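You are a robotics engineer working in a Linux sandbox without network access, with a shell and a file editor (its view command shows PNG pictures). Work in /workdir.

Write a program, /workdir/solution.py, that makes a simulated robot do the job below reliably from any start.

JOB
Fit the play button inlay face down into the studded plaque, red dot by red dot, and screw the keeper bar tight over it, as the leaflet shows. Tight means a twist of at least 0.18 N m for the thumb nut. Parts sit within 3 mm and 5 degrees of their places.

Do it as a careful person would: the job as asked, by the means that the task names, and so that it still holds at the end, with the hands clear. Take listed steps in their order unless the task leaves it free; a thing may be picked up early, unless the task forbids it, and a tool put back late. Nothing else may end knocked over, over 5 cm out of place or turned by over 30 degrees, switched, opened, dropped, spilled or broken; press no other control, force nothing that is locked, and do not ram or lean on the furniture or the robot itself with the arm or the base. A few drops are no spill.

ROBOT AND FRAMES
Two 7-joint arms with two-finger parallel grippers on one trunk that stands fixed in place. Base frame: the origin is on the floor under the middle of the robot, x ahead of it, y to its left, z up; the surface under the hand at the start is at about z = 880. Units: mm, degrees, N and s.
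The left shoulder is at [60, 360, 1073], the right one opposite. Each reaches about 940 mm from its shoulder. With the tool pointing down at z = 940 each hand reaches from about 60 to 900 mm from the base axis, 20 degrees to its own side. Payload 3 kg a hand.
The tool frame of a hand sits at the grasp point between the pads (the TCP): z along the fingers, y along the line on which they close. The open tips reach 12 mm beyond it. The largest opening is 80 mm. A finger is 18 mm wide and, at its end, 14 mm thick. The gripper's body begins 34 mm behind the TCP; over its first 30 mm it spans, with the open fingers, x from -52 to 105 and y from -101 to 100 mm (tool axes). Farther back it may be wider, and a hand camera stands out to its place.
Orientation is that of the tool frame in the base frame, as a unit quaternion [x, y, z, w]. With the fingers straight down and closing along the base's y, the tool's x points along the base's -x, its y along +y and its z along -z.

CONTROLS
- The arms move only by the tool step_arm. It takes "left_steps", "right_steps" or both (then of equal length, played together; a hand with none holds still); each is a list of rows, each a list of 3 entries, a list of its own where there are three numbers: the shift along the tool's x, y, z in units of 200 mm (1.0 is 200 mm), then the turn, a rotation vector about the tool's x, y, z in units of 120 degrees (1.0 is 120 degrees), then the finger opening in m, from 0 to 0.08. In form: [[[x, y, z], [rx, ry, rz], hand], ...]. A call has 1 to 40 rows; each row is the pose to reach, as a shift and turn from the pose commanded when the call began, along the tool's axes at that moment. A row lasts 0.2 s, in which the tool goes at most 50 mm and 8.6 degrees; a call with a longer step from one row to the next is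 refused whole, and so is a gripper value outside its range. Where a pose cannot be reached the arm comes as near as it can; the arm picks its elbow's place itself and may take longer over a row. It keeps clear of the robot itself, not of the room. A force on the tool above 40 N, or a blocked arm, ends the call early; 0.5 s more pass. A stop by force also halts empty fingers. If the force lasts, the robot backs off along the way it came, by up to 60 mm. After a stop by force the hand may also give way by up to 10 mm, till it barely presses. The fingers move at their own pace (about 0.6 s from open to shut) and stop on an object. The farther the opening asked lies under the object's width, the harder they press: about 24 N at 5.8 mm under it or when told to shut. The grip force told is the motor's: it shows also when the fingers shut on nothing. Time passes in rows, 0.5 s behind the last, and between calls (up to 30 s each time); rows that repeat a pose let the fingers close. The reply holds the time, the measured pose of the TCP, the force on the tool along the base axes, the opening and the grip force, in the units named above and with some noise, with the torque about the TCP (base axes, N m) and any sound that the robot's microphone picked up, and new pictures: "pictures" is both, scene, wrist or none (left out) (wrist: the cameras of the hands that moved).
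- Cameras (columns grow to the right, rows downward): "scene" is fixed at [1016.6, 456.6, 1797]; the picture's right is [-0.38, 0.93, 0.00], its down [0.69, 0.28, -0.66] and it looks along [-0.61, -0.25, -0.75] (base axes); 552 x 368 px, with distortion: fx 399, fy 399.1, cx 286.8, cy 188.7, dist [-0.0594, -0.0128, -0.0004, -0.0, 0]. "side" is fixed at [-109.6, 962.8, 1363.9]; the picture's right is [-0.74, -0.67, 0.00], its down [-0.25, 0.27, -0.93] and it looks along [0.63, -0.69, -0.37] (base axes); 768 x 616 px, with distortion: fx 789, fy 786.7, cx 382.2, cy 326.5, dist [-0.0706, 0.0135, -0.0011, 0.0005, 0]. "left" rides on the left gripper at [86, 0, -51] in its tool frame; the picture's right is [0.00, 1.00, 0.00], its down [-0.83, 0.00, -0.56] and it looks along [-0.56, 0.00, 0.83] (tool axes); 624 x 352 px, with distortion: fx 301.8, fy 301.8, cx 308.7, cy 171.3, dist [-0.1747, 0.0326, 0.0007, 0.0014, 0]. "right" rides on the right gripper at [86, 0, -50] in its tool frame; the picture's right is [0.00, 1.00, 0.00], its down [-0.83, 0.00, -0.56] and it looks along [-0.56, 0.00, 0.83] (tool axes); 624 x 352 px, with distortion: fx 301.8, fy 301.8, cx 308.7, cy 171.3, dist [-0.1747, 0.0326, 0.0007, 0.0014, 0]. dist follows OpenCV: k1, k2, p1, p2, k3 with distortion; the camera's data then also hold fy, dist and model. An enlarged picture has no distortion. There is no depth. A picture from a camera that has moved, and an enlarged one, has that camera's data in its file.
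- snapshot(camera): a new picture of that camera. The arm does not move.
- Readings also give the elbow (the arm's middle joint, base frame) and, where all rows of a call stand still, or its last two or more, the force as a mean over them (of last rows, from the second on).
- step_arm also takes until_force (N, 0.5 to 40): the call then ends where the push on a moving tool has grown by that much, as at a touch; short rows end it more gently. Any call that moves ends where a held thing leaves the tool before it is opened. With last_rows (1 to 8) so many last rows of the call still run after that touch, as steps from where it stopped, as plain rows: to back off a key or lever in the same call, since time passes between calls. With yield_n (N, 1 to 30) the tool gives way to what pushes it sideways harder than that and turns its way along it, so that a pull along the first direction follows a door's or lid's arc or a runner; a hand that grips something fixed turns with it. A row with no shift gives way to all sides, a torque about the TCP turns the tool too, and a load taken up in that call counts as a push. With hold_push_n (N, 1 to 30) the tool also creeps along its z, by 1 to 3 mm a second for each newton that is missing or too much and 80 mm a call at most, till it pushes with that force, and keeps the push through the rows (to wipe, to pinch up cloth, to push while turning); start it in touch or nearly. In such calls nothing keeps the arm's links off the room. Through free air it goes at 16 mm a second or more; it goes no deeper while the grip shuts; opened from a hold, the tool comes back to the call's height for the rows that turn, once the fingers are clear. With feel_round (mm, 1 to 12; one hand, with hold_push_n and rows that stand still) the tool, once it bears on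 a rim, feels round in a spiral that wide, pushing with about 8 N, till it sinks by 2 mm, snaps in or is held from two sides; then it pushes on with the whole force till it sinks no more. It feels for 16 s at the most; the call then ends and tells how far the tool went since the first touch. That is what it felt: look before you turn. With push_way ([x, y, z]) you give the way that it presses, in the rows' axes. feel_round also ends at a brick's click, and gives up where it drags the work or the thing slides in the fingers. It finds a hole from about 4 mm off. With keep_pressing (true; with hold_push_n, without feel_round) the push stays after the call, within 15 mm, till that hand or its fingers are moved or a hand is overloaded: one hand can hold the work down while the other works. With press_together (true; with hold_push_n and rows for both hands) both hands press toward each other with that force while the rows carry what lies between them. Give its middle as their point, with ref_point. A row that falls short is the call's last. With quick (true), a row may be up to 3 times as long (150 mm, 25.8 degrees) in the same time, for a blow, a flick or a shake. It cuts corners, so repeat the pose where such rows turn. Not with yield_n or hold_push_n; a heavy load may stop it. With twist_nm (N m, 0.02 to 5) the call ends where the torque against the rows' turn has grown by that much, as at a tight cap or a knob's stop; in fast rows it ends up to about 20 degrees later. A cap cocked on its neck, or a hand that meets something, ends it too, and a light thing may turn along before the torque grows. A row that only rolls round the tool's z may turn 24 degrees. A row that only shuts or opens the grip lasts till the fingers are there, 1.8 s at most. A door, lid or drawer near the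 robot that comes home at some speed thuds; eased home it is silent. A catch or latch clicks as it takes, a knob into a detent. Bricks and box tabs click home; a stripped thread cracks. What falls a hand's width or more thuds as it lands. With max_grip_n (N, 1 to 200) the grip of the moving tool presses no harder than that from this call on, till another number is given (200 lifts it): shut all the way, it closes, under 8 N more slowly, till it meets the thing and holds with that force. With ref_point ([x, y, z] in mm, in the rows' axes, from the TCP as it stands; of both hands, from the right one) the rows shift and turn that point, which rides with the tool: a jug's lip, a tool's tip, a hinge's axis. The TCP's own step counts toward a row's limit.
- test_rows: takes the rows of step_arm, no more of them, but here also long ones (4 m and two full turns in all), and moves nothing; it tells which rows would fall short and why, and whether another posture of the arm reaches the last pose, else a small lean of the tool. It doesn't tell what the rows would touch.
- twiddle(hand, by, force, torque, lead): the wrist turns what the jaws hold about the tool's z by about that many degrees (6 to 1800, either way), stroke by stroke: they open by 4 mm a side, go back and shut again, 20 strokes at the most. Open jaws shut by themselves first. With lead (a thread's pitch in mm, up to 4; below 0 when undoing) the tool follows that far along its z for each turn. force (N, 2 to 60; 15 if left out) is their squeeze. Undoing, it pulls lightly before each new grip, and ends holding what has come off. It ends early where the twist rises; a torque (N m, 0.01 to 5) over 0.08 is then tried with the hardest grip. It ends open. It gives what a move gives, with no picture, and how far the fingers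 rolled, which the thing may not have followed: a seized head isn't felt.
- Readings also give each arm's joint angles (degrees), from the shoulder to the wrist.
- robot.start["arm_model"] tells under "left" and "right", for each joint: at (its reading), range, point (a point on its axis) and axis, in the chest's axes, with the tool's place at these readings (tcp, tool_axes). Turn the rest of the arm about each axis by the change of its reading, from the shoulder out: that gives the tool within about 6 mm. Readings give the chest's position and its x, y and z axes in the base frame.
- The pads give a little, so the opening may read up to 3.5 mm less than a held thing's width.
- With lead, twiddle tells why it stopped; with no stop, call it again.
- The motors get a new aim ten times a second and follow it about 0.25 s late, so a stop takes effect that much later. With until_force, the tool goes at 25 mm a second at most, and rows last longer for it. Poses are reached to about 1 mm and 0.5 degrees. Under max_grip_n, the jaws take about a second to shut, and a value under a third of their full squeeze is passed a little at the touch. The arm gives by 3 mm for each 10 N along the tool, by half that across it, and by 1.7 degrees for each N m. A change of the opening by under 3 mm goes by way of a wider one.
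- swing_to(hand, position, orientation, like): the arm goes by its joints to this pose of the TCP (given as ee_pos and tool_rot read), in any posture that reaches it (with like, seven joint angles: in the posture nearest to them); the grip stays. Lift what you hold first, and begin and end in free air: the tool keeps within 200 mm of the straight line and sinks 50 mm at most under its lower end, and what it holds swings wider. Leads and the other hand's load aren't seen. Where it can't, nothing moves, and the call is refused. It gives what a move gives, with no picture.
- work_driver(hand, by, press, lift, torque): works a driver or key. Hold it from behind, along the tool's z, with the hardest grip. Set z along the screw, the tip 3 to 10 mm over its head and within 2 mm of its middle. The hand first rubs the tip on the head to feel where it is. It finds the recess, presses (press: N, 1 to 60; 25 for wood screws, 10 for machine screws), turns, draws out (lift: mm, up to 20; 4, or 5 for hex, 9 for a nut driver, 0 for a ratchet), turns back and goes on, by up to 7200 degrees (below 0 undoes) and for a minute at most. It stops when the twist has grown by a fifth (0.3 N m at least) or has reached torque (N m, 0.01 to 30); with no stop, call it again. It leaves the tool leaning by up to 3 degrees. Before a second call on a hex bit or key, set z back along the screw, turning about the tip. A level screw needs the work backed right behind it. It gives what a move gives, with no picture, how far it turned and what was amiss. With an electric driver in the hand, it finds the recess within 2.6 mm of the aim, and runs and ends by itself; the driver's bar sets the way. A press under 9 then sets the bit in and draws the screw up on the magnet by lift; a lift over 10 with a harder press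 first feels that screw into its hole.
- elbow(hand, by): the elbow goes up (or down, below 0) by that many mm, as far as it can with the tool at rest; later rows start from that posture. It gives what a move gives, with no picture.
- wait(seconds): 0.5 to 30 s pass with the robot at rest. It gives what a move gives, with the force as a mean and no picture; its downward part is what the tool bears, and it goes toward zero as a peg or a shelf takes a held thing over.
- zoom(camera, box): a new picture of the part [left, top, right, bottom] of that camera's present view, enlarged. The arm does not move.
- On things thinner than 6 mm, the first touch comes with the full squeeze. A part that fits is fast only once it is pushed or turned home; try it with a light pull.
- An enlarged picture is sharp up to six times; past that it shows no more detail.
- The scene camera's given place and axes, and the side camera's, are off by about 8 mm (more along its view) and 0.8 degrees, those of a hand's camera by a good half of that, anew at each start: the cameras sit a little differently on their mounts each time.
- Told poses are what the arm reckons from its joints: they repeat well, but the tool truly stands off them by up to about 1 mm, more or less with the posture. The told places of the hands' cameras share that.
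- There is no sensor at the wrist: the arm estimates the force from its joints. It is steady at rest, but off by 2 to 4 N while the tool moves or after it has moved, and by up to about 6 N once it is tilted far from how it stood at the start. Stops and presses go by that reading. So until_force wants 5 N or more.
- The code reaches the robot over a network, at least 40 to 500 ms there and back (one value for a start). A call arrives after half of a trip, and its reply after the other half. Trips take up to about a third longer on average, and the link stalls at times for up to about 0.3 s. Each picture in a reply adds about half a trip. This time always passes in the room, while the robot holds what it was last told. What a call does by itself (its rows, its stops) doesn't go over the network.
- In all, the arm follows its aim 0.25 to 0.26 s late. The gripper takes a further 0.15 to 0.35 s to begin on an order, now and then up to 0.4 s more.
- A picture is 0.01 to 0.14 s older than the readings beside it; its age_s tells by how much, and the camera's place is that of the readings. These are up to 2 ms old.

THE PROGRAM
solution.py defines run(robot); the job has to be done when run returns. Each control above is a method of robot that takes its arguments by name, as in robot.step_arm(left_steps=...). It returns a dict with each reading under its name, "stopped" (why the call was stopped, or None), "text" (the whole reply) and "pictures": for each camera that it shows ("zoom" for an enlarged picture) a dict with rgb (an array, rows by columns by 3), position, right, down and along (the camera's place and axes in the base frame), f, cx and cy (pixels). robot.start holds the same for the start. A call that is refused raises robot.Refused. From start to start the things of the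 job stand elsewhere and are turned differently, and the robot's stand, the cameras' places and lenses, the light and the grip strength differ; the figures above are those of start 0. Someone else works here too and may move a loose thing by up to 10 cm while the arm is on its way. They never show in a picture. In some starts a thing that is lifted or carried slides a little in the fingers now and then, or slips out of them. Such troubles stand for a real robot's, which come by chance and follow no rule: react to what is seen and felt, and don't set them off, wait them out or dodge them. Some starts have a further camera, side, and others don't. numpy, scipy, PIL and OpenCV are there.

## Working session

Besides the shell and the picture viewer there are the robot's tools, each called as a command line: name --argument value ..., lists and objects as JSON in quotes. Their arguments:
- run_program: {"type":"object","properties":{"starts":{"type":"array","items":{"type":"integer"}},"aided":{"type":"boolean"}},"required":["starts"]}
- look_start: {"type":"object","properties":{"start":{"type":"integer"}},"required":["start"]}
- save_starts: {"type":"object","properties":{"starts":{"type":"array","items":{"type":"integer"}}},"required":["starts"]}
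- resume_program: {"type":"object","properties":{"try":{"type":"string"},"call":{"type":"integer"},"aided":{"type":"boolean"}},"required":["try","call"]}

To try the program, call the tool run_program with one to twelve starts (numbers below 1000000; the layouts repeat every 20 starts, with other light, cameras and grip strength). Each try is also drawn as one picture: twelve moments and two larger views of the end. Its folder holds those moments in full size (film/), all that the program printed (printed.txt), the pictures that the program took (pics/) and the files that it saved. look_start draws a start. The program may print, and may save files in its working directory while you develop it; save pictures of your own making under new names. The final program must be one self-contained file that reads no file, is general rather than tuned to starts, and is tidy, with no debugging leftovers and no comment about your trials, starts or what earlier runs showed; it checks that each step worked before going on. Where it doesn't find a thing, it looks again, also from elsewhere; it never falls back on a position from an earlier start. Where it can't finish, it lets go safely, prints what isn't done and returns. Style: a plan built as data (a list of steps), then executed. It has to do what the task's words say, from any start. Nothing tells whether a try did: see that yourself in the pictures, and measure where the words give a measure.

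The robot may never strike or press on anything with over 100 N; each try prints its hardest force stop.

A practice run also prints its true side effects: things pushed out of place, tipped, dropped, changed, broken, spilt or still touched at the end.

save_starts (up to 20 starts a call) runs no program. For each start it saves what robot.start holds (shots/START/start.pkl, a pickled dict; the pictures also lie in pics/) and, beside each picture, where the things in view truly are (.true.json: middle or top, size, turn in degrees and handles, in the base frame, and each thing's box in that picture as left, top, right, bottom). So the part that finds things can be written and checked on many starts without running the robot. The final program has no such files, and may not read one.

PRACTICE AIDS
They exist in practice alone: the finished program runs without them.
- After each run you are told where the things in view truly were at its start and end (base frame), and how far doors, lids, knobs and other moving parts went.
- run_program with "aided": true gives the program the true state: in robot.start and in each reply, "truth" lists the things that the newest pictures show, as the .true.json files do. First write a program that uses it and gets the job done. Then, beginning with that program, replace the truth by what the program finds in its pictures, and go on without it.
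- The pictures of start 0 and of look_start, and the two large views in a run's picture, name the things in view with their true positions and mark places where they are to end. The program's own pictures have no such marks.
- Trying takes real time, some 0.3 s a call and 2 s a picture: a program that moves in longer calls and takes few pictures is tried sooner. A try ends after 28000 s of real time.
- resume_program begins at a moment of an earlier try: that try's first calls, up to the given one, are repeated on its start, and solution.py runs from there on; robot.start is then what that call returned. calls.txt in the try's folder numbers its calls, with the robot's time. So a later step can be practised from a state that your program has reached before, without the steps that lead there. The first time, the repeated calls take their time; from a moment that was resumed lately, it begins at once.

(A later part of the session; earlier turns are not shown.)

```bash
cd /workdir; sed -n 1,700p solution.py
```

```text
"""Fit the play button inlay into the studded plaque and screw the keeper bar tight over it.

Every thing is found with the hand cameras: a colour-and-outline search gives its rough place, and
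a model of its edges, fitted to close pictures, gives its pose. Poses are 4 x 4 matrices in mm.
The plaque's frame lies on its top face in the middle of the pocket, with y along the studs.
The job itself is the list PLAN at the end of the file.
"""
from contextlib import suppress
from dataclasses import dataclass
from itertools import product

import cv2
import numpy as np
from numpy.linalg import inv, norm
from scipy.spatial.transform import Rotation

X, Y, Z = np.eye(3)


class Retry(Exception):
    """An attempt went wrong in a way that a new look and a new attempt may mend."""


class Stuck(Exception):
    """A step cannot be finished."""


# ---------------------------------------------------------------------------------------- geometry

def turn(axis, degrees=1.0):
    return cv2.Rodrigues(np.radians(degrees) * np.asarray(axis, float))[0]


def rotvec(R):
    return Rotation.from_matrix(R).as_rotvec(degrees=True)


def pose(at=(0, 0, 0), R=np.eye(3)):
    T = np.eye(4)
    T[:3, :3], T[:3, 3] = R, at
    return T


def place(T):
    return T[:3, 3]


def carry(T, points):
    return np.asarray(points, float) @ T[:3, :3].T + place(T)


def shifted(T, by):
    return pose(place(T) + by, T[:3, :3])


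def at_height(T, z):
    return shifted(T, (z - T[2, 3]) * Z)


def unit(v):
    return v / np.maximum(norm(v, axis=-1, keepdims=True), 1e-9)


def heading(v):
    return np.degrees(np.arctan2(v[1], v[0]))


def wrap(degrees):
    return (degrees + 180) % 360 - 180


def tilt(T):
    return np.degrees(np.arccos(np.clip(T[2, 2], -1, 1)))


def down(yaw, pitch=0.0):
    """The fingers point down. At yaw 0 they close along y; a pitch raises the camera."""
    return turn(Z, yaw) @ turn(Y, 180 + pitch)


def corners(T, half):
    return carry(T, np.array(list(product((-1, 1), repeat=3))) * half)


def patch(half_x, half_y, at=(0, 0, 0), step=2.0):
    xs, ys = (np.linspace(-h, h, int(2 * h / step) + 1) for h in (half_x, half_y))
    return np.array([(x, y, 0) for x in xs for y in ys]) + at


def rim(half_x, half_y, radius, at=(0, 0, 0), face=1, wall=True, step=3.0):
    """Edge points along a rounded rectangle. Each has a place, an outward normal and the normals
    of the two faces that meet there; it shows where one of those faces does."""
    points, normals = [], []
    for quarter in range(4):
        a, b = (half_x, half_y) if quarter % 2 == 0 else (half_y, half_x)
        n, m = round(2 * (b - radius) / step), round(radius * np.pi / 2 / step)
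        along = np.r_[(2 * np.arange(n) + 1) / max(n, 1) - 1, np.ones(m)] * (b - radius)
        angle = np.r_[np.zeros(n), (np.arange(m) + 0.5) / max(m, 1) * np.pi / 2]
        out = np.c_[np.cos(angle), np.sin(angle), 0 * angle]
        core = np.c_[np.full(n + m, a - radius), along, 0 * angle]
        R = turn(Z, 90 * quarter)
        points.append((core + radius * out) @ R.T + at)
        normals.append(out @ R.T)
    points, normals = np.vstack(points), np.vstack(normals)
    flat = np.tile(face * Z, (len(points), 1))
    return np.stack([points, normals, flat, normals if wall else flat], axis=1)


def ring(radius, at=(0, 0, 0), face=1, wall=False, n=16):
    return rim(radius, radius, radius, at, face, wall, 2 * np.pi * radius / n)


def beyond(edges, axis, limit):
    return edges[np.abs(edges[:, 0, axis]) > limit]


# ------------------------------------------------------------------------------ the kit's drawings

@dataclass(eq=False)
class Kind:
    """A part. Its frame lies in its middle, with z up; the fingers close along its y."""
    name: str
    half: tuple             # half its size
    edges: np.ndarray       # for fitting
    outline: np.ndarray     # for the rough search, as is `paint`: (colour, points, weight)
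    paint: list
    yaws: range             # the turns that the rough search tries
    likely: float           # the score from which a place is worth a close look
    leans: list             # the ways it may lie, from where that search finds it
    slopes: list = (np.eye(3),)     # of the planes in which a close view is searched
    spins: tuple = (0,)     # the turns about z in which it looks the same
    shifts: tuple = (0,)    # where along its x it may be gripped
    rakes: tuple = (0,)     # how far the hand may lean back on it, which draws the camera in
    clearance: float = 0    # of the finger tips over its foot
    flat: float = 15        # up to this lean it is gripped as if it lay flat
    clear: float = 0.62     # the quality from which a fit to a loose part is trusted


PLAQUE_OUTSIDE = np.vstack([
    rim(89, 73, 2, (-25, 0, 0), step=5),
    beyond(rim(45, 14, 8, wall=False), 0, 30),
    ring(4.4, (36, 32, 0), n=24)])
PLAQUE_POCKET = beyond(rim(27.8, 42.8, 4.5, wall=False), 1, 16)
PLAQUE = Kind(
    "plaque", (70, 80, 5),
    edges=np.vstack([PLAQUE_OUTSIDE, PLAQUE_POCKET, rim(21, 36, 6, (0, 0, -10), wall=False)]),
    outline=np.vstack([PLAQUE_OUTSIDE, PLAQUE_POCKET]),
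    paint=[("red", patch(2, 2, (36, 32, 0)), 0.3)],
    yaws=range(-45, 46, 3), likely=0.8, leans=[])

INLAY_DOT = (32, -19.1, 6)
INLAY = Kind(
    "inlay", (42, 27, 6),
    edges=np.vstack([rim(42, 27, 4, 6 * Z), rim(42, 27, 4, -5.5 * Z, -1, step=6), ring(4.4, INLAY_DOT, n=24)]),
    outline=rim(42, 27, 4),
    paint=[("red", patch(2, 2, (32, -19, 0)), 0.5)],
    yaws=range(0, 360, 5), likely=0.88,
    leans=[pose(-6 * Z, turn(axis, 8)) for axis in (0 * Z, X, -X, Y, -Y)],
    slopes=[turn(turn(Z, way) @ Y, lean) for lean, step in ((0, 360), (22, 45), (38, 30), (52, 30))
            for way in range(0, 360, step)],
    shifts=(0, -12, 12, -22, 22), rakes=(0, 10), clearance=3, flat=70)

BAR = Kind(
    "keeper bar", (70, 10, 4.5),
    edges=np.vstack([rim(70, 9.9, 4, 4.5 * face * Z, face, step=4) for face in (1, -1)]
                    + [ring(3.7, (x, 0, 4.5 * face), face) for x in (-57, 57) for face in (1, -1)]),
    outline=rim(70, 10, 4, step=6),
    paint=[("brown", patch(68, 6), 1.2), ("brown", rim(76, 18, 0)[:, 0], -0.3),
           ("brown", np.vstack([patch(14, 6, (x, 0, 0)) for x in (-88, 88)]), -0.7)],
    yaws=range(0, 180, 3), likely=0.9,
    leans=[pose((x, y, 0), turn(X, roll)) for roll in range(-60, 91, 30) for x in (-8, 0, 8) for y in (-4, 0, 4)]
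    + [pose((x, 0, 0), turn(Y, pitch) @ turn(X, roll)) for pitch in (-24, -16, -8, 8, 16, 24)
       for roll in (0, 90) for x in (-6, 6)],
    spins=(0, 180), shifts=(0, -12, 12, -24, 24), clearance=2, flat=30)

NUT = Kind(
    "thumb nut", (12.8, 12.8, 6.5),
    edges=np.vstack([ring(12.8, 6.5 * Z, 1, True, 40), ring(12.8, -2.5 * Z, -1, True, 40),
                     ring(3.3, 6.5 * Z, n=20), ring(3.3, -6.5 * Z, -1, n=20), ring(7.5, -6.5 * Z, -1, n=24)]),
    outline=np.zeros((0, 4, 3)),
    paint=[("brass", patch(8, 8), 1.5), ("brass", ring(20)[:, 0], -0.8)],
    yaws=range(1), likely=0.55,
    leans=[pose(R=turn(Z, way) @ turn(Y, lean)) @ pose(-2 * Z) for lean in (0, 25, 50, 75, 105, 130, 155, 180)
           for way in (range(0, 360, 45) if lean % 180 else (0,))],
    spins=tuple(range(0, 360, 10)), clearance=4, flat=12, clear=0.55)
NUT_UPSIDE_DOWN = pose(4 * Z, turn(X, 180))


@dataclass(eq=False)
class Seat:
    """Where a part belongs, in the plaque's frame."""
    kind: Kind
    pose: np.ndarray
    entry: float            # how high over its rest the part meets the pocket or the stud
    play: float             # how far the fingers may open to let go
    leeway: float = 4.5     # how far off its middle the part may be held
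    thread: float = 0       # how high over the seat it rests until it is screwed down


POCKET = Seat(INLAY, pose(-4 * Z, turn(Z, 90)), entry=10, play=4.5)
STUDS = Seat(BAR, pose(6.5 * Z, turn(Z, 90)), entry=25, play=12, leeway=29)
RIGHT_STUD, LEFT_STUD = (Seat(NUT, pose((0, y, 17.5)), entry=10, play=9, thread=6) for y in (-57, 57))
PITCH = 1.0                 # of the thread
TIGHT = 0.21                # N m, with a margin over the 0.18 that count as tight

BOARD = (pose((-25, 0, -26.5)), (110, 260, 7.5))
SLAB = (pose((-25, 0, -9.5)), (89, 73, 9.5))
FIXTURES = [BOARD, SLAB,
            (pose((-25, 0, -14)), (99, 83, 5)),                                      # its fences
            *[(pose((0, y, 13.5)), (8, 8, 13.5)) for y in (-57, 57)],                # studs
            *[(pose((-25, 175 + y, -15.5)), (30, 4, 3.5)) for y in (-28, 28)]]       # the inlay's rails
RESTS = {INLAY: [(-25, 175, -12), (-25, -170, -19)],                                 # to set a part down
         BAR: [(-80, 0, 0), (-60, -170, -19), (10, -170, -19)],
         NUT: [(-80, 0, 0), (-80, -40, 0), (-80, 40, 0), (-25, -170, -19)]}
GROUNDS = [((25, -85, -13), (200, 340), 1),     # to search: (middle, span, share of the usual score that will do)
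           ((-25, 0, 12), (100, 90), 0.75)]     # a part that has fallen on the plaque may lie aslant
LOOKOUTS = [(-25, -130), (-25, 130), (70, -80), (-25, -300), (70, 80), (-70, -30)]
CARRY = 58                  # the TCP's height over the plaque at which a held part clears the studs,
HANG = 21                   # if it hangs no lower than this under the TCP


# ------------------------------------------------------------------------------------------ vision

class View:
    """A picture from a hand camera. `mount` corrects that camera's told pose in all of its views."""

    def __init__(self, picture, mount):
        self.rgb = np.asarray(picture["rgb"], np.float32)
        self.told = pose(picture["position"], np.array([picture[k] for k in ("right", "down", "along")]).T)
        self.mount = mount
        self.focal = np.array([picture["f"], picture.get("fy", picture["f"])])
        self.middle = np.array([picture["cx"], picture["cy"]]) - 0.5
        self.size = np.array(self.rgb.shape[1::-1])
        self.bend = picture.get("dist", (0, 0))[:2]
        self.blockers = []
        self.tensors = {}

    @property
    def camera(self):
        return self.told @ self.mount

    def project(self, points):
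        camera = self.camera
        local = (points - place(camera)) @ camera[:3, :3]
        xy = local[..., :2] / np.maximum(local[..., 2:], 1)
        r2 = np.minimum((xy ** 2).sum(-1, keepdims=True), 2.5)
        return xy * (1 + self.bend[0] * r2 + self.bend[1] * r2 ** 2) * self.focal + self.middle

    def shows(self, points):
        """Which points are in the picture, and not behind one of the boxes in `blockers`."""
        pixels = self.project(points)
        shown = ((pixels > 3) & (pixels < self.size - 4)).all(-1)
        for box, half in self.blockers:
            back = inv(box)
            eye = carry(back, place(self.camera))
            ray = carry(back, points) - eye + 1e-9
            a, b = (-eye - half) / ray, (half - eye) / ray
            enter, leave = np.minimum(a, b).max(-1), np.maximum(a, b).min(-1)
            shown &= (enter > leave) | (enter > 0.995) | (leave < 0)
        return shown

    def tensor(self, blur):
        blur = 2 ** (round(2 * np.log2(np.clip(blur, 1, 8))) / 2)
        if blur not in self.tensors:
            self.tensors[blur] = edge_tensor(self.rgb, blur)
        return self.tensors[blur]


FAINT = 0.02                # an edge of this contrast counts half
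CELL = 2.0                  # mm to a cell in the rough search


def sample(image, pixels):
    pixels = pixels.astype(np.float32)
    return cv2.remap(image, pixels[..., 0], pixels[..., 1], cv2.INTER_LINEAR, borderMode=cv2.BORDER_REPLICATE)


def edge_tensor(rgb, blur):
    """For each pixel: the squared colour contrast, and that times the cosine and sine of twice its direction."""
    smooth = cv2.GaussianBlur(rgb, (0, 0), blur)
    grey = smooth.mean(2, keepdims=True)
    level = cv2.GaussianBlur(grey, (0, 0), 4 * blur)[..., None] + 15
    gy, gx = (g * blur / level for g in np.gradient(grey + 2.5 * (smooth - grey), axis=(0, 1)))
    return np.dstack([p.mean(2) for p in (gx * gx + gy * gy, gx * gx - gy * gy, 2 * gx * gy)]).astype(np.float32)


def colours(rgb):
    """For each pixel, how much it looks like each of the kit's colours."""
    logs = np.log(rgb + 5)
    red, yellow = logs[..., 0] - logs[..., 1], logs[..., :2].mean(2) - logs[..., 2]
    return {"brass": np.clip((yellow - red) / 0.8, 0, 1),
            "brown": np.clip((red - 0.35 * yellow) / 0.3, 0, 1) * np.clip(yellow / 0.15, 0, 1),
            "red": np.clip((red - 0.3) / 0.5, 0, 1)}


def shows_dot(view, T):
    """Whether an inlay's red dot is seen where the pose T has it."""
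    points = carry(T, patch(2, 2, INLAY_DOT))
    return colours(sample(view.rgb, view.project(points)[None]))["red"].mean() > 0.5


def scan(view, kind, middle, span, count=1, slope=np.eye(3)):
    """Search a plane round `middle` for a part. Gives (score, pose) of the best places."""
    size = max(np.abs(points).max() for points in [kind.outline[:, 0]] + [p for _, p, _ in kind.paint] if len(points))
    border = int(1.3 * size / CELL) + 2
    xs, ys = (CELL * np.arange(-n - border, n + border + 1) for n in np.int_(np.array(span) / CELL))
    grid = np.stack(np.meshgrid(xs, ys, [0], indexing="ij"), -1)[:, :, 0] @ slope.T + middle
    density = view.focal[0] / norm(middle - place(view.camera))
    rgb = sample(cv2.GaussianBlur(view.rgb, (0, 0), 0.4 * CELL * density), view.project(grid))
    contrast, cos, sin = np.moveaxis(edge_tensor(rgb, 1), 2, 0)
    layers = dict(colours(rgb), cos=cos / (contrast + 0.03 ** 2), sin=sin / (contrast + 0.03 ** 2))
    shown = view.shows(grid)
    scores = []
    for yaw in kind.yaws:
        R = turn(Z, yaw)
        nx, ny, _ = R @ kind.outline[:, 1].T
        terms = [("cos", kind.outline[:, 0], ny ** 2 - nx ** 2), ("sin", kind.outline[:, 0], 2 * nx * ny)]
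        kernels = {}
        for layer, points, weight in (terms if len(nx) else []) + kind.paint:
            kernel = kernels.setdefault(layer, np.zeros((2 * border + 1,) * 2, np.float32))
            cells = np.round((points @ R.T)[:, :2] / CELL).astype(int) + border
            np.add.at(kernel, tuple(cells.T), weight / len(points))
        scores.append(sum(cv2.filter2D(np.float32(layers[layer] * shown), -1, kernel, borderType=cv2.BORDER_CONSTANT)
                          for layer, kernel in kernels.items()))
    inner = (slice(border, -border),) * 2
    best, which, grid = np.max(scores, 0)[inner], np.argmax(scores, 0)[inner], grid[inner]
    found = []
    for _ in range(count):
        cell = np.unravel_index(best.argmax(), best.shape)
        found.append((best[cell], pose(grid[cell], slope @ turn(Z, kind.yaws[which[cell]]))))
        best[norm(grid - grid[cell], axis=-1) < 1.5 * kind.half[0]] = -1
    return found


def read_edges(view, edges, T, reach):
    """Seek a model's edges within `reach` mm of where the pose T puts them. Gives for each point
    its place, the way across it, how far off the edge is seen, how clear it is, and how well it agrees."""
< truncated lines 338-398 >
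...  return Fit(T, sum((a - 0.3).sum() for a in agreement), min(a.mean() if len(a) else 0 for a in agreement))


def fit_part(views, kind, guesses, slack, axes=None):
    """The best fit from any of the guesses, or from a random step away from the best so far.
    The slack counts along the given axes, or else along those of each guess."""
    def fit(T, reaches, prior):
        return refine(views, kind.edges, T, reaches, prior, slack, prior[:3, :3] if axes is None else axes), prior

    def ranked(results):
        return sorted(results, key=lambda result: -result[0].score)

    fine = (3, 2, 1.5, 1, 1)
    rough = ranked(fit(T, (5, 4, 2.5), T) for T in guesses)
    best, prior = ranked(fit(found.pose, fine, T) for found, T in rough[:6])[0]
    random = np.random.default_rng(0)
    spread = np.r_[1.8, 1.8, 1.8, 140 / np.array(kind.half)[[1, 0, 0]]]
    about = np.eye(3) if axes is None else best.pose[:3, :3].T @ axes
    for _ in range(16):
        step = random.normal(0, np.minimum(slack, np.r_[spread[:3], spread[3:] @ np.abs(about)]))
        T = best.pose @ pose(about @ step[:3], turn(about @ step[3:]))
        best, prior = ranked([(best, prior), fit(T, fine, prior)])[0]
    return best


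def align(views, rough):
    """Shift the camera's mount till the plaque is found in the same place in all views. Gives that pose."""
    mount = views[0].mount
    rows, spots = [], []
    for view in views:
        found = scan(view, PLAQUE, place(rough), (24, 24))[0][1]
        ray = place(found) - place(view.camera)
        slide = (np.eye(3) - np.outer(ray / ray[2], Z)) @ view.camera[:3, :3]
        rows.append(np.c_[np.eye(2), -slide[:2]])
        spots.append(place(found)[:2])
    rows.append(np.c_[np.zeros((3, 2)), 0.3 * np.eye(3)])
    x, y, *shift = np.linalg.lstsq(np.vstack(rows), np.r_[np.ravel(spots), -0.3 * place(mount)], rcond=None)[0]
    mount[:3, 3] += shift
    return pose((x, y, rough[2, 3]), found[:3, :3])


def crossing(views, points):
    """Where the lines of sight through these points come nearest to each other."""
    eyes = [place(view.camera) for view in views]
    across = [np.eye(3) - np.outer(ray, ray) for ray in unit(np.array(points) - eyes)]
    return np.linalg.solve(sum(across), sum(A @ eye for A, eye in zip(across, eyes)))


# ---------------------------------------------------------------------------------------- the arms

TIP = 12                    # the finger tips beyond the TCP
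GIVE = 0.3                  # mm that the arm yields along the tool for each newton
HAND_BODY = np.vstack([patch(32, 100, -34 * Z, 16), patch(14, 14, (91, 0, -34), 14)])


def finger_points(opening):
    return np.array([(x, side * (opening / 2 + out), z) for x in (-9, 0, 9) for side in (-1, 1)
                     for out, z in ((0, TIP), (7, TIP), (14, TIP), (19, -6), (26, -20))])


class Arm:
    """One arm. Rows count from the commanded pose, so that is kept in `aim`; `tool` is the measured one."""

    def __init__(self, robot, side):
        self.robot, self.side = robot, side
        self.sign = 1 if side == "right" else -1
        self.shoulder = np.add(robot.start["chest position"], robot.start["arm_model"][side]["point"][0])
        self.read(robot.start)
        self.aim, self.grip = self.tool, 80
        self.posture = robot.start[side + "_joint angles"]
        self.cramped = False    # whether it has fallen short in its present posture
        self.balks = []         # the poses at which it has fallen short or been stopped
        self.gate, self.berth = (pose((480, -y * self.sign, 1250), down(0)) for y in (100, 400))
        self.mount = np.eye(4)
        self.lens = View(robot.start["pictures"][side], self.mount)
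        self.lens_in_tool = inv(self.tool) @ self.lens.told
        self.plaque = None      # the plaque's pose as this arm measures it
        self.load = None        # the kind of part that it holds,
        self.held = None        # that part's pose in the tool's frame,
        self.width = None       # and the opening on it

    def read(self, reply):
        R = Rotation.from_quat(reply[self.side + "_tool_rot"]).as_matrix()
        self.tool = pose(reply[self.side + "_ee_pos"], R)
        self.opening = reply[self.side + "_opening"]
        self.twist = reply[self.side + "_torque"][2]

    def easy_yaw(self, point):
        """The yaw at which the last joint stands in the middle of its range."""
        return heading(point - self.shoulder) + 45 * self.sign

    def split(self, T):
        """A tool pose as its lean from straight down and a yaw near the easy one."""
        axis = np.cross(-Z, T[:3, 2])
        lean = unit(axis) * np.degrees(np.arctan2(norm(axis), -T[2, 2]))
        easy = self.easy_yaw(place(T))
        return lean, easy + wrap(heading(-(turn(lean).T @ T[:3, 0])) - easy)

    def stretch(self, T):
        """How far a tool pose lies beyond the arm's easy reach."""
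        wrist = carry(T, -207 * Z) - self.shoulder
        along = wrist @ T[:3, 2]
        return max(np.hypot(along, np.sqrt(wrist @ wrist - along ** 2) - 88) - 700, 0)

    def strain(self, T):
        """That, and by how many degrees the pose lies beyond the last joint's range."""
        return self.stretch(T) + max(abs(self.split(T)[1] - self.easy_yaw(place(T))) - 145, 0)

    def within_reach(self, T):
        while self.stretch(T) > 10:
            T = shifted(T, -5 * unit(place(T) - self.shoulder))
        return T

    def send(self, steps, goal, **options):
        """Play steps (shift, turn) that end at `goal`. True if the call was stopped."""
        rows = [[list(shift / 200), list(rotation / 120), self.grip / 1000] for shift, rotation in steps]
        reply = self.robot.step_arm(**{self.side + "_steps": rows}, **options)
        self.read(reply)
        short = "out of reach" in reply["text"]
        astray = norm(place(self.tool) - place(goal)) > 6 and "until_force" not in options
        if short or astray or "measured one" in reply["text"]:
            self.aim = self.tool
        elif reply["stopped"]:
            way = unit(place(goal) - place(self.aim))
            self.aim = shifted(self.aim, way * (way @ (place(self.tool) - place(self.aim))))
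        else:
            self.aim = goal
        if self.load and self.opening < self.width - 5:
            name, self.load = self.load.name, None
            raise Retry(f"the {name} left the fingers")
        if short:
            self.cramped = True
            self.balks.append(goal)
            raise Retry(f"the {self.side} arm falls short")
        return bool(reply["stopped"])

    def follow(self, waypoints, step, **options):
        """Go through the waypoints in rows of `step` mm. True if something stopped the arm."""
        path, start, swing = [], self.aim, 0
        for end in waypoints:
            (lean0, yaw0), (lean1, yaw1) = self.split(start), self.split(end)
            angle = norm(lean1 - lean0) + abs(yaw1 - yaw0)
            n = int(np.ceil(max(norm(place(end) - place(start)) / step, angle / 8) - 0.01))
            path += [pose(place(start) + k / n * (place(end) - place(start)),
                          turn(lean0 + k / n * (lean1 - lean0)) @ down(yaw0 + k / n * (yaw1 - yaw0)))
                     for k in range(1, n + 1)]
            start, swing = end, swing + angle
        path.append(start)
        rows = 21 if swing > 160 else 40        # a call's turn must stay under half a circle
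        for first in range(0, len(path), rows):
            part = path[first:first + rows]
            steps = [(place(D), rotvec(D[:3, :3])) for D in inv(self.aim) @ np.array(part)]
            if self.send(steps, part[-1], **options):
                return True
        return False

    def move(self, *waypoints, step=None):
        if self.follow(waypoints, step or (30 if self.load else 45)):
            self.balks.append(self.tool)
            raise Retry(f"the {self.side} arm was stopped on its way")

    def settle(self, T, step=10):
        """Move to a pose, and make up for what the arm misses it by sideways."""
        self.move(T, step=step)
        error = (place(T) - place(self.tool)) * (1, 1, 0)
        if norm(error) > 1.2:
            self.move(shifted(self.aim, 0.7 * error))

    def feel(self, by, step, force=8):
        """Shift the tool until it meets something. True if it did."""
        return self.follow([shifted(self.aim, by)], step, until_force=force)

    def fingers(self, opening, **options):
        self.grip = opening
        if opening:
            self.load = None
        self.send([(0 * Z, 0 * Z)], self.aim, **options)

    def release(self, opening):
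        """Open the fingers and draw them out slowly. They may swing wider for a moment, and pressed
        against the walls of the pocket's notches they would take the plaque up with them."""
        self.fingers(opening)
        self.move(shifted(self.aim, 9 * Z), step=0.75)

    def take(self, kind, width, force=200):
        self.fingers(0, max_grip_n=force)
        if not -4 < self.opening - width < 2.5:
            raise Retry(f"the fingers closed to {self.opening:.0f} mm on the {kind.name}")
        self.load, self.width = kind, self.opening

    def roll(self, degrees, advance=0.0, step=23.9, **options):
        """Turn about the tool's z, in rows of `step` degrees. True if the call was stopped."""
        n = int(abs(degrees) / step) + 1
        steps = [(advance * k / n * Z, degrees * k / n * Z) for k in range(1, n + 1)]
        return self.send(steps, self.aim @ pose(advance * Z, turn(Z, degrees)), **options)

    def unwind(self, T):
        """Swing to a pose, in a posture like the one that the arm started in."""
        with suppress(self.robot.Refused):
            self.read(self.robot.swing_to(hand=self.side, position=list(place(T)), like=list(self.posture),
                                          orientation=list(Rotation.from_matrix(T[:3, :3]).as_quat())))
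            self.aim, self.cramped = self.tool, False

    def picture(self, points=None):
        """A new view: of these points, enlarged, or else all that the camera sees."""
        if points is None:
            picture = self.robot.snapshot(camera=self.side)["pictures"][self.side]
        else:
            self.lens.told = self.tool @ self.lens_in_tool
            pixels = self.lens.project(points)
            low = np.clip(pixels.min(0), 0, self.lens.size - 40)
            high = np.clip(pixels.max(0), low + 40, self.lens.size)
            picture = self.robot.zoom(camera=self.side, box=[int(v) for v in (*low, *high)])["pictures"]["zoom"]
        view = View(picture, self.mount)
        # The told places of the camera and the tool drift apart with the posture; the tool's is the one that counts.
        view.told[:3, 3] = place(self.tool) - view.told[:3, :3] @ place(inv(self.lens_in_tool))
        view.blockers = [(self.tool @ pose((0, side * (self.opening / 2 + out), z)), (9.5, out - 0.5, 13))
                         for side in (-1, 1) for out, z in ((8, -1), (14, -25))]
        return view


# ----------------------------------------------------------------------------------------- the job

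SEEN = 0.5                  # a fit of this quality is trusted
FREE = (8, 8, 8, 25, 25, 15)
NUDGED = (4, 4, 0.7, 1, 1, 4)
STROKE = 260                # degrees that the wrist turns a nut in one grip
SQUEEZE = 30                # N on a nut: enough to tighten it, and the pads slip before the thread suffers


class Job:
    def __init__(self, robot):
        self.arms = {side: Arm(robot, side) for side in ("left", "right")}
        self.arm = self.arms["left"]    # the arm that is over the bench; the other one is parked
        self.rough_plaque = None
        self.loose = []         # (kind, pose) of the other parts, as last seen lying about
        self.seated = {}        # seat: the pose of its part in the plaque's frame
        self.tight = set()      # the seats whose nuts have borne the full twist
        self.perched = None     # the plaque's pose, if it has caught on a fence

    # ---- getting about

    @property
    def plaque(self):
        return self.rough_plaque if self.arm.plaque is None else self.arm.plaque

    def travel(self, *goals):
        """Rise clear of the work and go through the goals, or over those that lie low."""
        arm, safe = self.arm, 0
        if self.plaque is not None:
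            hangs = [T[2, 3] - corners(T @ arm.held, arm.load.half)[:, 2].min() for T in (arm.aim, *goals) if arm.load]
            safe = self.plaque[2, 3] + CARRY + max([HANG, *hangs]) - HANG
        start, *others = (at_height(T, max(T[2, 3], safe)) for T in (arm.aim, *goals))
        arm.move(start, *map(arm.within_reach, others))

    def hover(self, seat):
        self.travel(pose(place(self.plaque @ seat.pose), down(self.arm.split(self.arm.aim)[1])))

    def park(self):
        self.travel(self.arm.gate)
        self.arm.move(self.arm.berth)

    def use(self, arm):
        if self.arm is not arm:
            self.park()
            self.arm = arm
            arm.move(arm.gate)

    def other(self, arm):
        return self.arms["left" if arm.side == "right" else "right"]

    def clash(self, points, loose=True):
        """A cost for points that come down on, or close beside, the fixtures and the other parts."""
        boxes = [(self.plaque @ T, half) for T, half in FIXTURES]
        boxes += [(self.plaque @ T, seat.kind.half) for seat, T in self.seated.items()]
        boxes += [(T, kind.half) for kind, T in self.loose if loose]
        cost = 0.0
        for T, half in boxes:
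            aside = (np.abs(carry(inv(T), points))[:, :2] - half[:2]).max(1)
            over = points[:, 2] - T[2, 3] - half[2]
            gap = np.maximum(aside, np.maximum(over, 20 * over)).min()
            cost += np.interp(gap, (-15, 0, 2, 10), (100, 30, 6, 0))
        return cost

    def overhang(self, tool):
        """A cost for the hand standing out past the board's back and sides, where other things stand."""
        x, y, _ = carry(inv(self.plaque @ BOARD[0]) @ tool, HAND_BODY).T
        return max(np.maximum(x - BOARD[1][0], np.abs(y) - BOARD[1][1]).max(), 0) / 20

    @staticmethod
    def vantage(arm, point, distance, pitch, yaw):
        """The tool pose from which the camera looks at a point."""
        camera = arm.lens_in_tool
        sight = place(camera) + distance * turn(Y, 12) @ camera[:3, 2]
        return pose(point - down(yaw, pitch) @ sight, down(yaw, pitch))

    def effort(self, arm, tool):
        """A cost for bringing an arm to a pose."""
        swing = abs(arm.split(tool)[1] - arm.split(arm.aim)[1])
        crowding = max(arm.sign * tool[1, 3] - 170, 0) / 8      # the other hand is parked over there
        balks = sum(8 + 6 * tool[:3, 0] @ T[:3, 0] for T in arm.balks if norm(place(T) - place(tool)) < 100)
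        return 3 * arm.strain(tool) + self.overhang(tool) + 3 * (arm is not self.arm) + swing / 150 + crowding + balks
```

```bash
cd /workdir; sed -n 700,1020p solution.py
```

```text
    # ---- looking

    def look(self, T=None, half=None, through=None):
        """A view of a box. All known parts hide what is behind them, except the one given in `through`."""
        arm = self.arm
        view = arm.picture(None if T is None else corners(T, half))
        view.blockers += [(self.plaque @ at, np.add(seat.kind.half, (1.5, 1.5, 0.3)))
                          for seat, at in self.seated.items() if seat is not through]
        if arm.load and through is not arm:
            view.blockers.append((arm.tool @ arm.held, np.add(arm.load.half, 2)))
        return view

    def find_plaque(self):
        self.arm.move(self.arm.berth)
        self.arm = self.arms["right"]
        for x, y in ((570, -60), (520, -200), (680, 60), (520, 120)):
            self.travel(self.vantage(self.arm, np.array([x, y, 880]), 480, 15, 0))
            score, found = scan(self.look(), PLAQUE, np.array([x, y, 914]), (200, 280))[0]
            if score > PLAQUE.likely:
                self.rough_plaque = found
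                return
        raise Stuck("the plaque is not to be seen")

    def calibrate(self, side):
        """Fit the plaque's pose and the camera's mount together, to views from three ways."""
        arm = self.arms[side]
        self.use(arm)
        rough, easy = self.rough_plaque, arm.easy_yaw(place(self.rough_plaque))
        for extra in (0, 25, -25):
            views = []
            for distance, pitch, yaw in ((250, 0, -65), (175, -18, -45), (170, 8, 45)):
                self.travel(self.vantage(arm, place(rough), distance, pitch, easy + arm.sign * yaw + extra))
                views.append(self.look(rough, PLAQUE.half))
            for guess in (0 * Z, 8 * Z, -8 * Z):
                arm.mount[:] = pose(guess)
                start = align(views, align(views, rough))
                fit = refine(views, PLAQUE.edges, start, (7, 6, 4, 3, 2, 1.5, 1, 1), rough,
                             (20, 20, 0.7, 0.1, 0.1, 5), mount_slack=(3, 3, 5, 0.4, 0.4, 0.4))
                if fit.quality > 0.7:
                    arm.plaque = self.rough_plaque = fit.pose
                    return
            arm.mount[:] = np.eye(4)
        raise Stuck(f"the {side} camera gets no clear view of the plaque")

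    def measure_plaque(self):
        """The plaque has play between its fences, and the arm's error changes with its posture."""
        T, views = self.plaque, [self.look(self.plaque, PLAQUE.half)]
        fit = refine(views, PLAQUE_OUTSIDE if self.seated else PLAQUE.edges, T, (4, 3, 2, 1.5, 1, 1), T,
                     (1.5, 1.5, 0.5, 0.02, 0.02, 1))
        if fit.quality < SEEN:
            free = refine(views, PLAQUE_OUTSIDE, T, (10, 10, 8, 8, 6, 6, 4, 4, 3, 2, 1.5, 1), T, (6, 6, 6, 3, 3, 3))
            if free.quality > fit.quality + 0.15 and ((free.pose - T) @ SLAB[0])[2, 3] > 3:
                self.perched = free.pose
            raise Retry("the plaque is not seen where it was")
        self.arm.plaque = fit.pose

    def survey(self, kind, x, y):
        """Note the loose parts seen from high over the board. Gives the likeliest places for one kind."""
        self.use(self.arms["right" if y < 0 else "left"])
        yaw = heading(self.plaque[:3, 0])
        self.travel(self.vantage(self.arm, carry(self.plaque, (x, y, -19)), 380, 20, yaw))
        view = self.look()
        wanted = {seat.kind for seat in (POCKET, STUDS, RIGHT_STUD, LEFT_STUD) if seat not in self.seated}
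        found = {k: [] for k in wanted}
        for k in wanted:
            spots = [(score, T) for middle, span, share in GROUNDS
                     for score, T in scan(view, k, carry(self.plaque, middle), span, 3) if score > share * k.likely]
            for score, T in sorted(spots, key=lambda spot: -spot[0]):
                if all(norm(place(T) - place(P)) > 40 for _, P in found[k]):
                    found[k].append((score, T))
        self.loose = [(k, T) for k in wanted for score, T in found[k][:2 if k is NUT else 1] if score > k.likely]
        return [T for _, T in found[kind]]

    def outward(self, T):
        """The way from the middle of the board to a part."""
        return unit((place(T) - place(self.plaque @ BOARD[0])) * (1, 1, 0))

    def inspect(self, kind, rough, again=False):
        """The pose of a part from two close views, or None if there is no such part. The bar is viewed
        from across it, where its holes show even if it stands on edge; `again` views from elsewhere."""
        def cost(arm, yaw):
            tool = self.vantage(arm, place(rough), distance, 16, yaw)
            return self.effort(arm, tool) - 4 * (kind is BAR) * tool[:3, 0] @ self.outward(rough)

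        distance = 165 + 0.7 * kind.half[0]
        yaws = heading(rough[:3, 0]) + np.array([90, -90]) if kind is BAR else range(0, 360, 15)
        arm, yaw = min(product(self.arms.values(), yaws), key=lambda option: cost(*option))
        if again:
            arm, yaw = min(product(self.arms.values(), (yaw - 50, yaw + 50)), key=lambda option: cost(*option))
        self.use(arm)
        room = np.add(kind.half, (22, 20, 15))
        self.travel(self.vantage(arm, place(rough), distance, 16, yaw))
        steep = self.look(rough, room)
        spots = []
        for slope in kind.slopes:
            spots.append((*scan(steep, kind, place(rough), (30, 30), slope=slope)[0], slope))
            if spots[0][0] > 1.5 * kind.likely:
                break
        spots = sorted(spots, key=lambda spot: -spot[0])[:4]
        score, rough, _ = spots[0]
        if score < 0.8 * kind.likely:
            return None
        self.travel(self.vantage(arm, place(rough), distance, -8, yaw))
        views = [steep, self.look(rough, room)]
        guesses = []
        for _, first, slope in spots:
            score, second = scan(views[1], kind, place(first), (30, 30), slope=slope)[0]
            middle = crossing(views, [place(first), place(second)])
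            if score > 0.6 * kind.likely and abs(middle[2] - rough[2, 3]) < 55:
                guesses += [pose(middle, first[:3, :3]) @ lean for lean in kind.leans]
        if not guesses:
            return None
        fit = fit_part(views, kind, guesses, FREE)
        if kind is NUT:
            fit = max(fit, fit_part(views, kind, [fit.pose @ NUT_UPSIDE_DOWN], FREE), key=lambda f: f.score)
        T = fit.pose
        fence = kind is BAR and any((np.abs(place(inv(self.plaque @ at) @ T)) < half).all() for at, half in FIXTURES)
        if fit.quality < kind.clear or fence or kind is INLAY and not shows_dot(steep, T):
            return None
        if kind is BAR and T[:3, 2] @ (Z + 0.3 * self.outward(T)) < 0:      # it is the same on both faces
            T = T @ pose(R=turn(X, 180))
        return T

    def find(self, kind, hint):
        found = None if hint is None else self.inspect(kind, hint)
        tried = []
        lookouts = LOOKOUTS[1::-1] + LOOKOUTS[2:] if kind is INLAY else LOOKOUTS
        for x, y in lookouts[:1] + lookouts:
            if found is not None:
                break
            for spot in self.survey(kind, x, y)[:2]:
                visits = sum(norm(place(spot) - p) < 20 for p in tried)
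                if found is None and visits < 3:
                    found = self.inspect(kind, spot, again=visits == 1)
                    tried.append(place(spot))
        if found is None:
            raise Stuck(f"the {kind.name} is not to be seen")
        self.loose = [(k, T) for k, T in self.loose if k is not kind or k is NUT and norm(place(T) - place(found)) > 25]
        return found

    def confirm(self, kind, T, tolerance):
        """The pose of a part that should still be at T."""
        view = self.look(T, np.add(kind.half, 8))
        view.blockers += [(self.plaque @ at, np.subtract(half, 0.5)) for at, half in (BOARD, SLAB)]
        fit = fit_part([view], kind, [T], NUDGED, np.eye(3))
        if fit.quality < SEEN or norm(place(fit.pose) - place(T)) > tolerance:
            raise Retry(f"the {kind.name} is no longer where it was")
        return fit.pose

    def measure_load(self):
        """Where the part sits in the fingers. They keep it square, but it may slide and tip between them."""
        arm, kind = self.arm, self.arm.load
        T = arm.tool @ arm.held
        view = self.look(T, np.add(kind.half, (8, 5, 6)), through=arm)
        for guesses in ([(0, 0, 0)], product((-8, 0, 8), (0, 5), (-25, -12, 0, 12, 25))):
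            fit = fit_part([view], kind, [arm.tool @ pose(place(arm.held) + (x, 0, z), turn(Y, tip) @ arm.held[:3, :3])
                                          for x, z, tip in guesses], (6, 1.5, 4, 0.7, 10, 0.7), arm.tool[:3, :3])
            if fit.quality > 0.65:
                break
        if fit.quality < SEEN:
            raise Retry(f"the {kind.name} is not seen clearly in the fingers")
        arm.held = inv(arm.tool) @ fit.pose

    def measure_seat(self, seat, lift):
        """How a part lies on its seat: its offset in the plaque's frame, and its turn in degrees."""
        kind, T = seat.kind, self.plaque @ shifted(seat.pose, lift * Z)
        view = self.look(T, np.add(kind.half, (6, 6, 8)), through=seat)
        slack = (0.3, 0.3, 3, 2, 2, 1) if kind is NUT else (1, 1, 2, 2, 2, 2)
        fit = fit_part([view], kind, [shifted(T, z * Z) for z in (0, -3, 3)], slack)
        if fit.quality < SEEN or kind is INLAY and not self.seated and not shows_dot(view, fit.pose):
            raise Retry(f"the {kind.name} is not seen on its seat")
        found = inv(self.plaque) @ fit.pose
        error = tilt(found) if kind is NUT else norm(rotvec(seat.pose[:3, :3].T @ found[:3, :3]))
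        return place(found) - place(seat.pose), error

    def sits(self, seat):
        """Look whether a part has come to rest on its seat, and note it if so."""
        self.hover(seat)
        try:
            self.measure_plaque()
            offset, error = self.measure_seat(seat, seat.thread)
        except Retry:
            return False
        if norm(offset - seat.thread * Z) < 2.5 and error < 4:
            self.seated[seat] = shifted(seat.pose, offset)
        return seat in self.seated

    # ---- picking up

    @staticmethod
    def lie(kind, T):
        """How a part lies across the fingers' way of closing: "flat", "leaning" or "on edge"."""
        lean = np.degrees(np.arcsin(min(norm(T[2, :2]) if kind is NUT else abs(T[2, 1]), 1)))
        return "flat" if lean < kind.flat else "leaning" if lean < 70 else "on edge"

    def grips(self, kind, T):
        """The ways to grip a part from above: (tool pose, width between the fingers, cost)."""
        lie, axis = self.lie(kind, T), T[:3, 2] * np.sign(T[2, 2])
        if lie == "flat" and kind is NUT:
            clearance = kind.clearance if tilt(T) < 90 else 1
            for yaw in range(0, 360, 15):
                yield pose(place(T) + (TIP + clearance - kind.half[2]) * Z, down(yaw)), 2 * kind.half[1], 0
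        elif lie == "flat":
            yaw, *leans = Rotation.from_matrix(T[:3, :3]).as_euler("ZXY", degrees=True)
            roll, pitch = (np.clip(lean, -22, 22) * (abs(lean) > 4) for lean in leans)
            R = turn(Z, yaw) @ turn(X, roll) @ turn(Y, pitch)
            for spin, shift, rake in product((0, 180), kind.shifts, kind.rakes):
                hand = R @ down(spin, rake)
                at = carry(T, shift * X) - (TIP + kind.clearance - kind.half[2]) * hand[:, 2]
                yield pose(at, hand), 2 * kind.half[1], abs(shift) / 8 + rake / 50
        elif lie == "leaning":
            for yaw, out in product(heading(axis) + np.array([0, 180]), (0, 2, 4)):
                at = carry(T, 2 * Z) + out * unit(axis * (1, 1, 0)) + (TIP - 6) * Z
                yield pose(at, down(yaw)), 2 * kind.half[1], out / 2
        else:
            for yaw, shift, depth in product(heading(axis) + np.array([90, -90]), kind.shifts, (11, 3.5)):
                at = carry(T, shift * X) + (TIP + kind.half[1] - depth) * Z
                yield pose(at, down(yaw)), 2 * kind.half[2], abs(shift) / 8 + (11 - depth) / 4

    def seat_tool(self, arm, seat, held):
        """The tool pose that brings a part, held so, to rest on its seat."""
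        rest = arm.plaque @ shifted(seat.pose, seat.thread * Z)
        tools = [rest @ pose(R=turn(Z, spin)) @ inv(held) for spin in seat.kind.spins]
        wanted = heading(arm.plaque[:3, 0]) + 90 * arm.sign
        return min(tools, key=lambda T: abs(wrap(arm.split(T)[1] - wanted)))

    def pick(self, seat, T, failed):
        """Grip the part at T and lift it. `failed` collects the grips that did not work."""
        kind, lie = seat.kind, self.lie(seat.kind, T)
        crowded = failed or norm(place(T) - place(self.plaque @ seat.pose)) < 9
        play = 5 if crowded and lie == "flat" else 12

        def cost(arm, tool, width, extra):
            points = carry(tool, np.vstack([finger_points(width + play), HAND_BODY]))
            extra += self.clash(points) + self.effort(arm, tool)
            extra += 20 * sum(norm(place(tool) - place(F)) < 5 and tool[:3, 0] @ F[:3, 0] > 0.9 for F in failed)
            if lie == "flat" and tilt(T) < 90:
                extra += 8 * (arm.strain(self.seat_tool(arm, seat, inv(tool) @ T)) > 0)
            return extra

        arm, tool, width, _ = min(((arm, *grip) for arm in self.arms.values() for grip in self.grips(kind, T)),
                                  key=lambda option: cost(*option))
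        failed.append(tool)
        self.use(arm)
        arm.grip = width + play
        up = -tool[:3, 2]
        top = place(T) + kind.half[2 if lie == "flat" else 1] * up
        depth = (top - carry(tool, TIP * Z)) @ up
        self.travel(shifted(tool, (depth + 36) * up))
        if arm.feel(place(tool) + (depth + 6) * up - place(arm.aim), 8):
            raise Retry(f"the hand met something over the {kind.name}")
        seen = self.confirm(kind, T, 8)
        spin = 0 if kind is NUT else rotvec(seen[:3, :3] @ T[:3, :3].T)[2]
        tool = pose(place(tool) + place(seen) - place(T), turn(Z, spin) @ tool[:3, :3])
        arm.settle(shifted(tool, (depth + 6) * up))
        if arm.feel(-(depth + 6 + 2 * (lie == "on edge")) * up, 2.5, force=6):
            arm.move(shifted(arm.aim, 0.8 * up))
            if (place(arm.tool) - place(tool)) @ up > depth - 2:
                raise Retry(f"the fingers met something beside the {kind.name}")
        seen = self.confirm(kind, seen, 4)
        arm.take(kind, width)
        failed.pop()
        arm.held = self.squared(kind, inv(arm.tool) @ seen, lie)
        arm.move(shifted(arm.aim, 12 * Z), step=6)
        self.travel(arm.aim)

    @staticmethod
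    def squared(kind, held, lie):
        """A part's pose in the tool's frame, once the pads have centred it and set it square."""
        if lie == "on edge":
            z = Y * np.sign(held[1, 2])
            x = X if kind is NUT else unit(held[:3, 0] * (1, 0, 1))
        else:
            z = unit(held[:3, 2] * (1, 0, 1))
            x = np.cross(Y, z) * (1 if kind is NUT else np.sign(np.cross(Y, z) @ held[:3, 0]))
        return pose(place(held) * (1, 0, 1), np.array([x, np.cross(z, x), z]).T)

    def stand_up(self, T):
        """Push the foot of a leaning bar toward what it leans on, till it stands on edge there."""
        push = -unit(T[:3, 2] * (1, 1, 0))
        box = corners(T, BAR.half)
        tip = place(T) - (np.abs((box - place(T)) @ push).max() + 6) * push
        tip[2] = box[:, 2].min() + 3.5
        options = []
        for arm, side in product(self.arms.values(), (1, -1)):
            R = turn(np.cross(Z, push), -14) @ down(heading(push) + 90 * side)
            options.append((arm, pose(tip - R @ (0, 40 * side, TIP), R)))
        arm, tool = min(options, key=lambda option: self.effort(*option))
        self.use(arm)
        arm.grip = 80
        self.travel(tool)
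        if arm.feel((tool[2, 3] - arm.aim[2, 3]) * Z, 6, force=6):
            arm.move(shifted(arm.aim, Z))
        if arm.tool[2, 3] < tool[2, 3] + 4:
            arm.feel(24 * push, 1.5, force=6)
            arm.move(shifted(arm.aim, -4 * push))
        self.travel(arm.aim)

    def slide(self, kind, point, yaw, way, press=8):
        """Press the shut finger tips on a thing, over this point inside it, and draw it along."""
        tools = [pose(point + TIP * Z, down(yaw + spin)) for spin in (90, -90)]
        arm, tool = min(product(self.arms.values(), tools), key=lambda option: self.effort(*option))
        self.use(arm)
        arm.grip = 0
        self.travel(tool)
        if not arm.feel(place(tool) - place(arm.aim), 3, force=6):
            raise Retry(f"the {kind.name} is not felt where it was")
        pressed = shifted(arm.aim, -GIVE * press * Z)
        arm.move(pressed, shifted(pressed, 1.4 * way), step=2.5)        # the tips outrun the thing
        self.travel(arm.aim)

    def reseat(self):
        """Slide the plaque back down between its fences, by the corner that has the farthest to go."""
        points = np.array(list(product((-95, 45), (-52, 52), [-8])))
        for _ in range(4):
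            T, self.perched = self.perched, None
            if T is not None:
                ways = (carry(self.plaque, points) - carry(T, points) + 40 * T[:3, 2]) * (1, 1, 0)
                corner = norm(ways, axis=1).argmax()
                self.slide(PLAQUE, carry(T, points[corner]), heading(T[:3, 0]), ways[corner], press=15)
```

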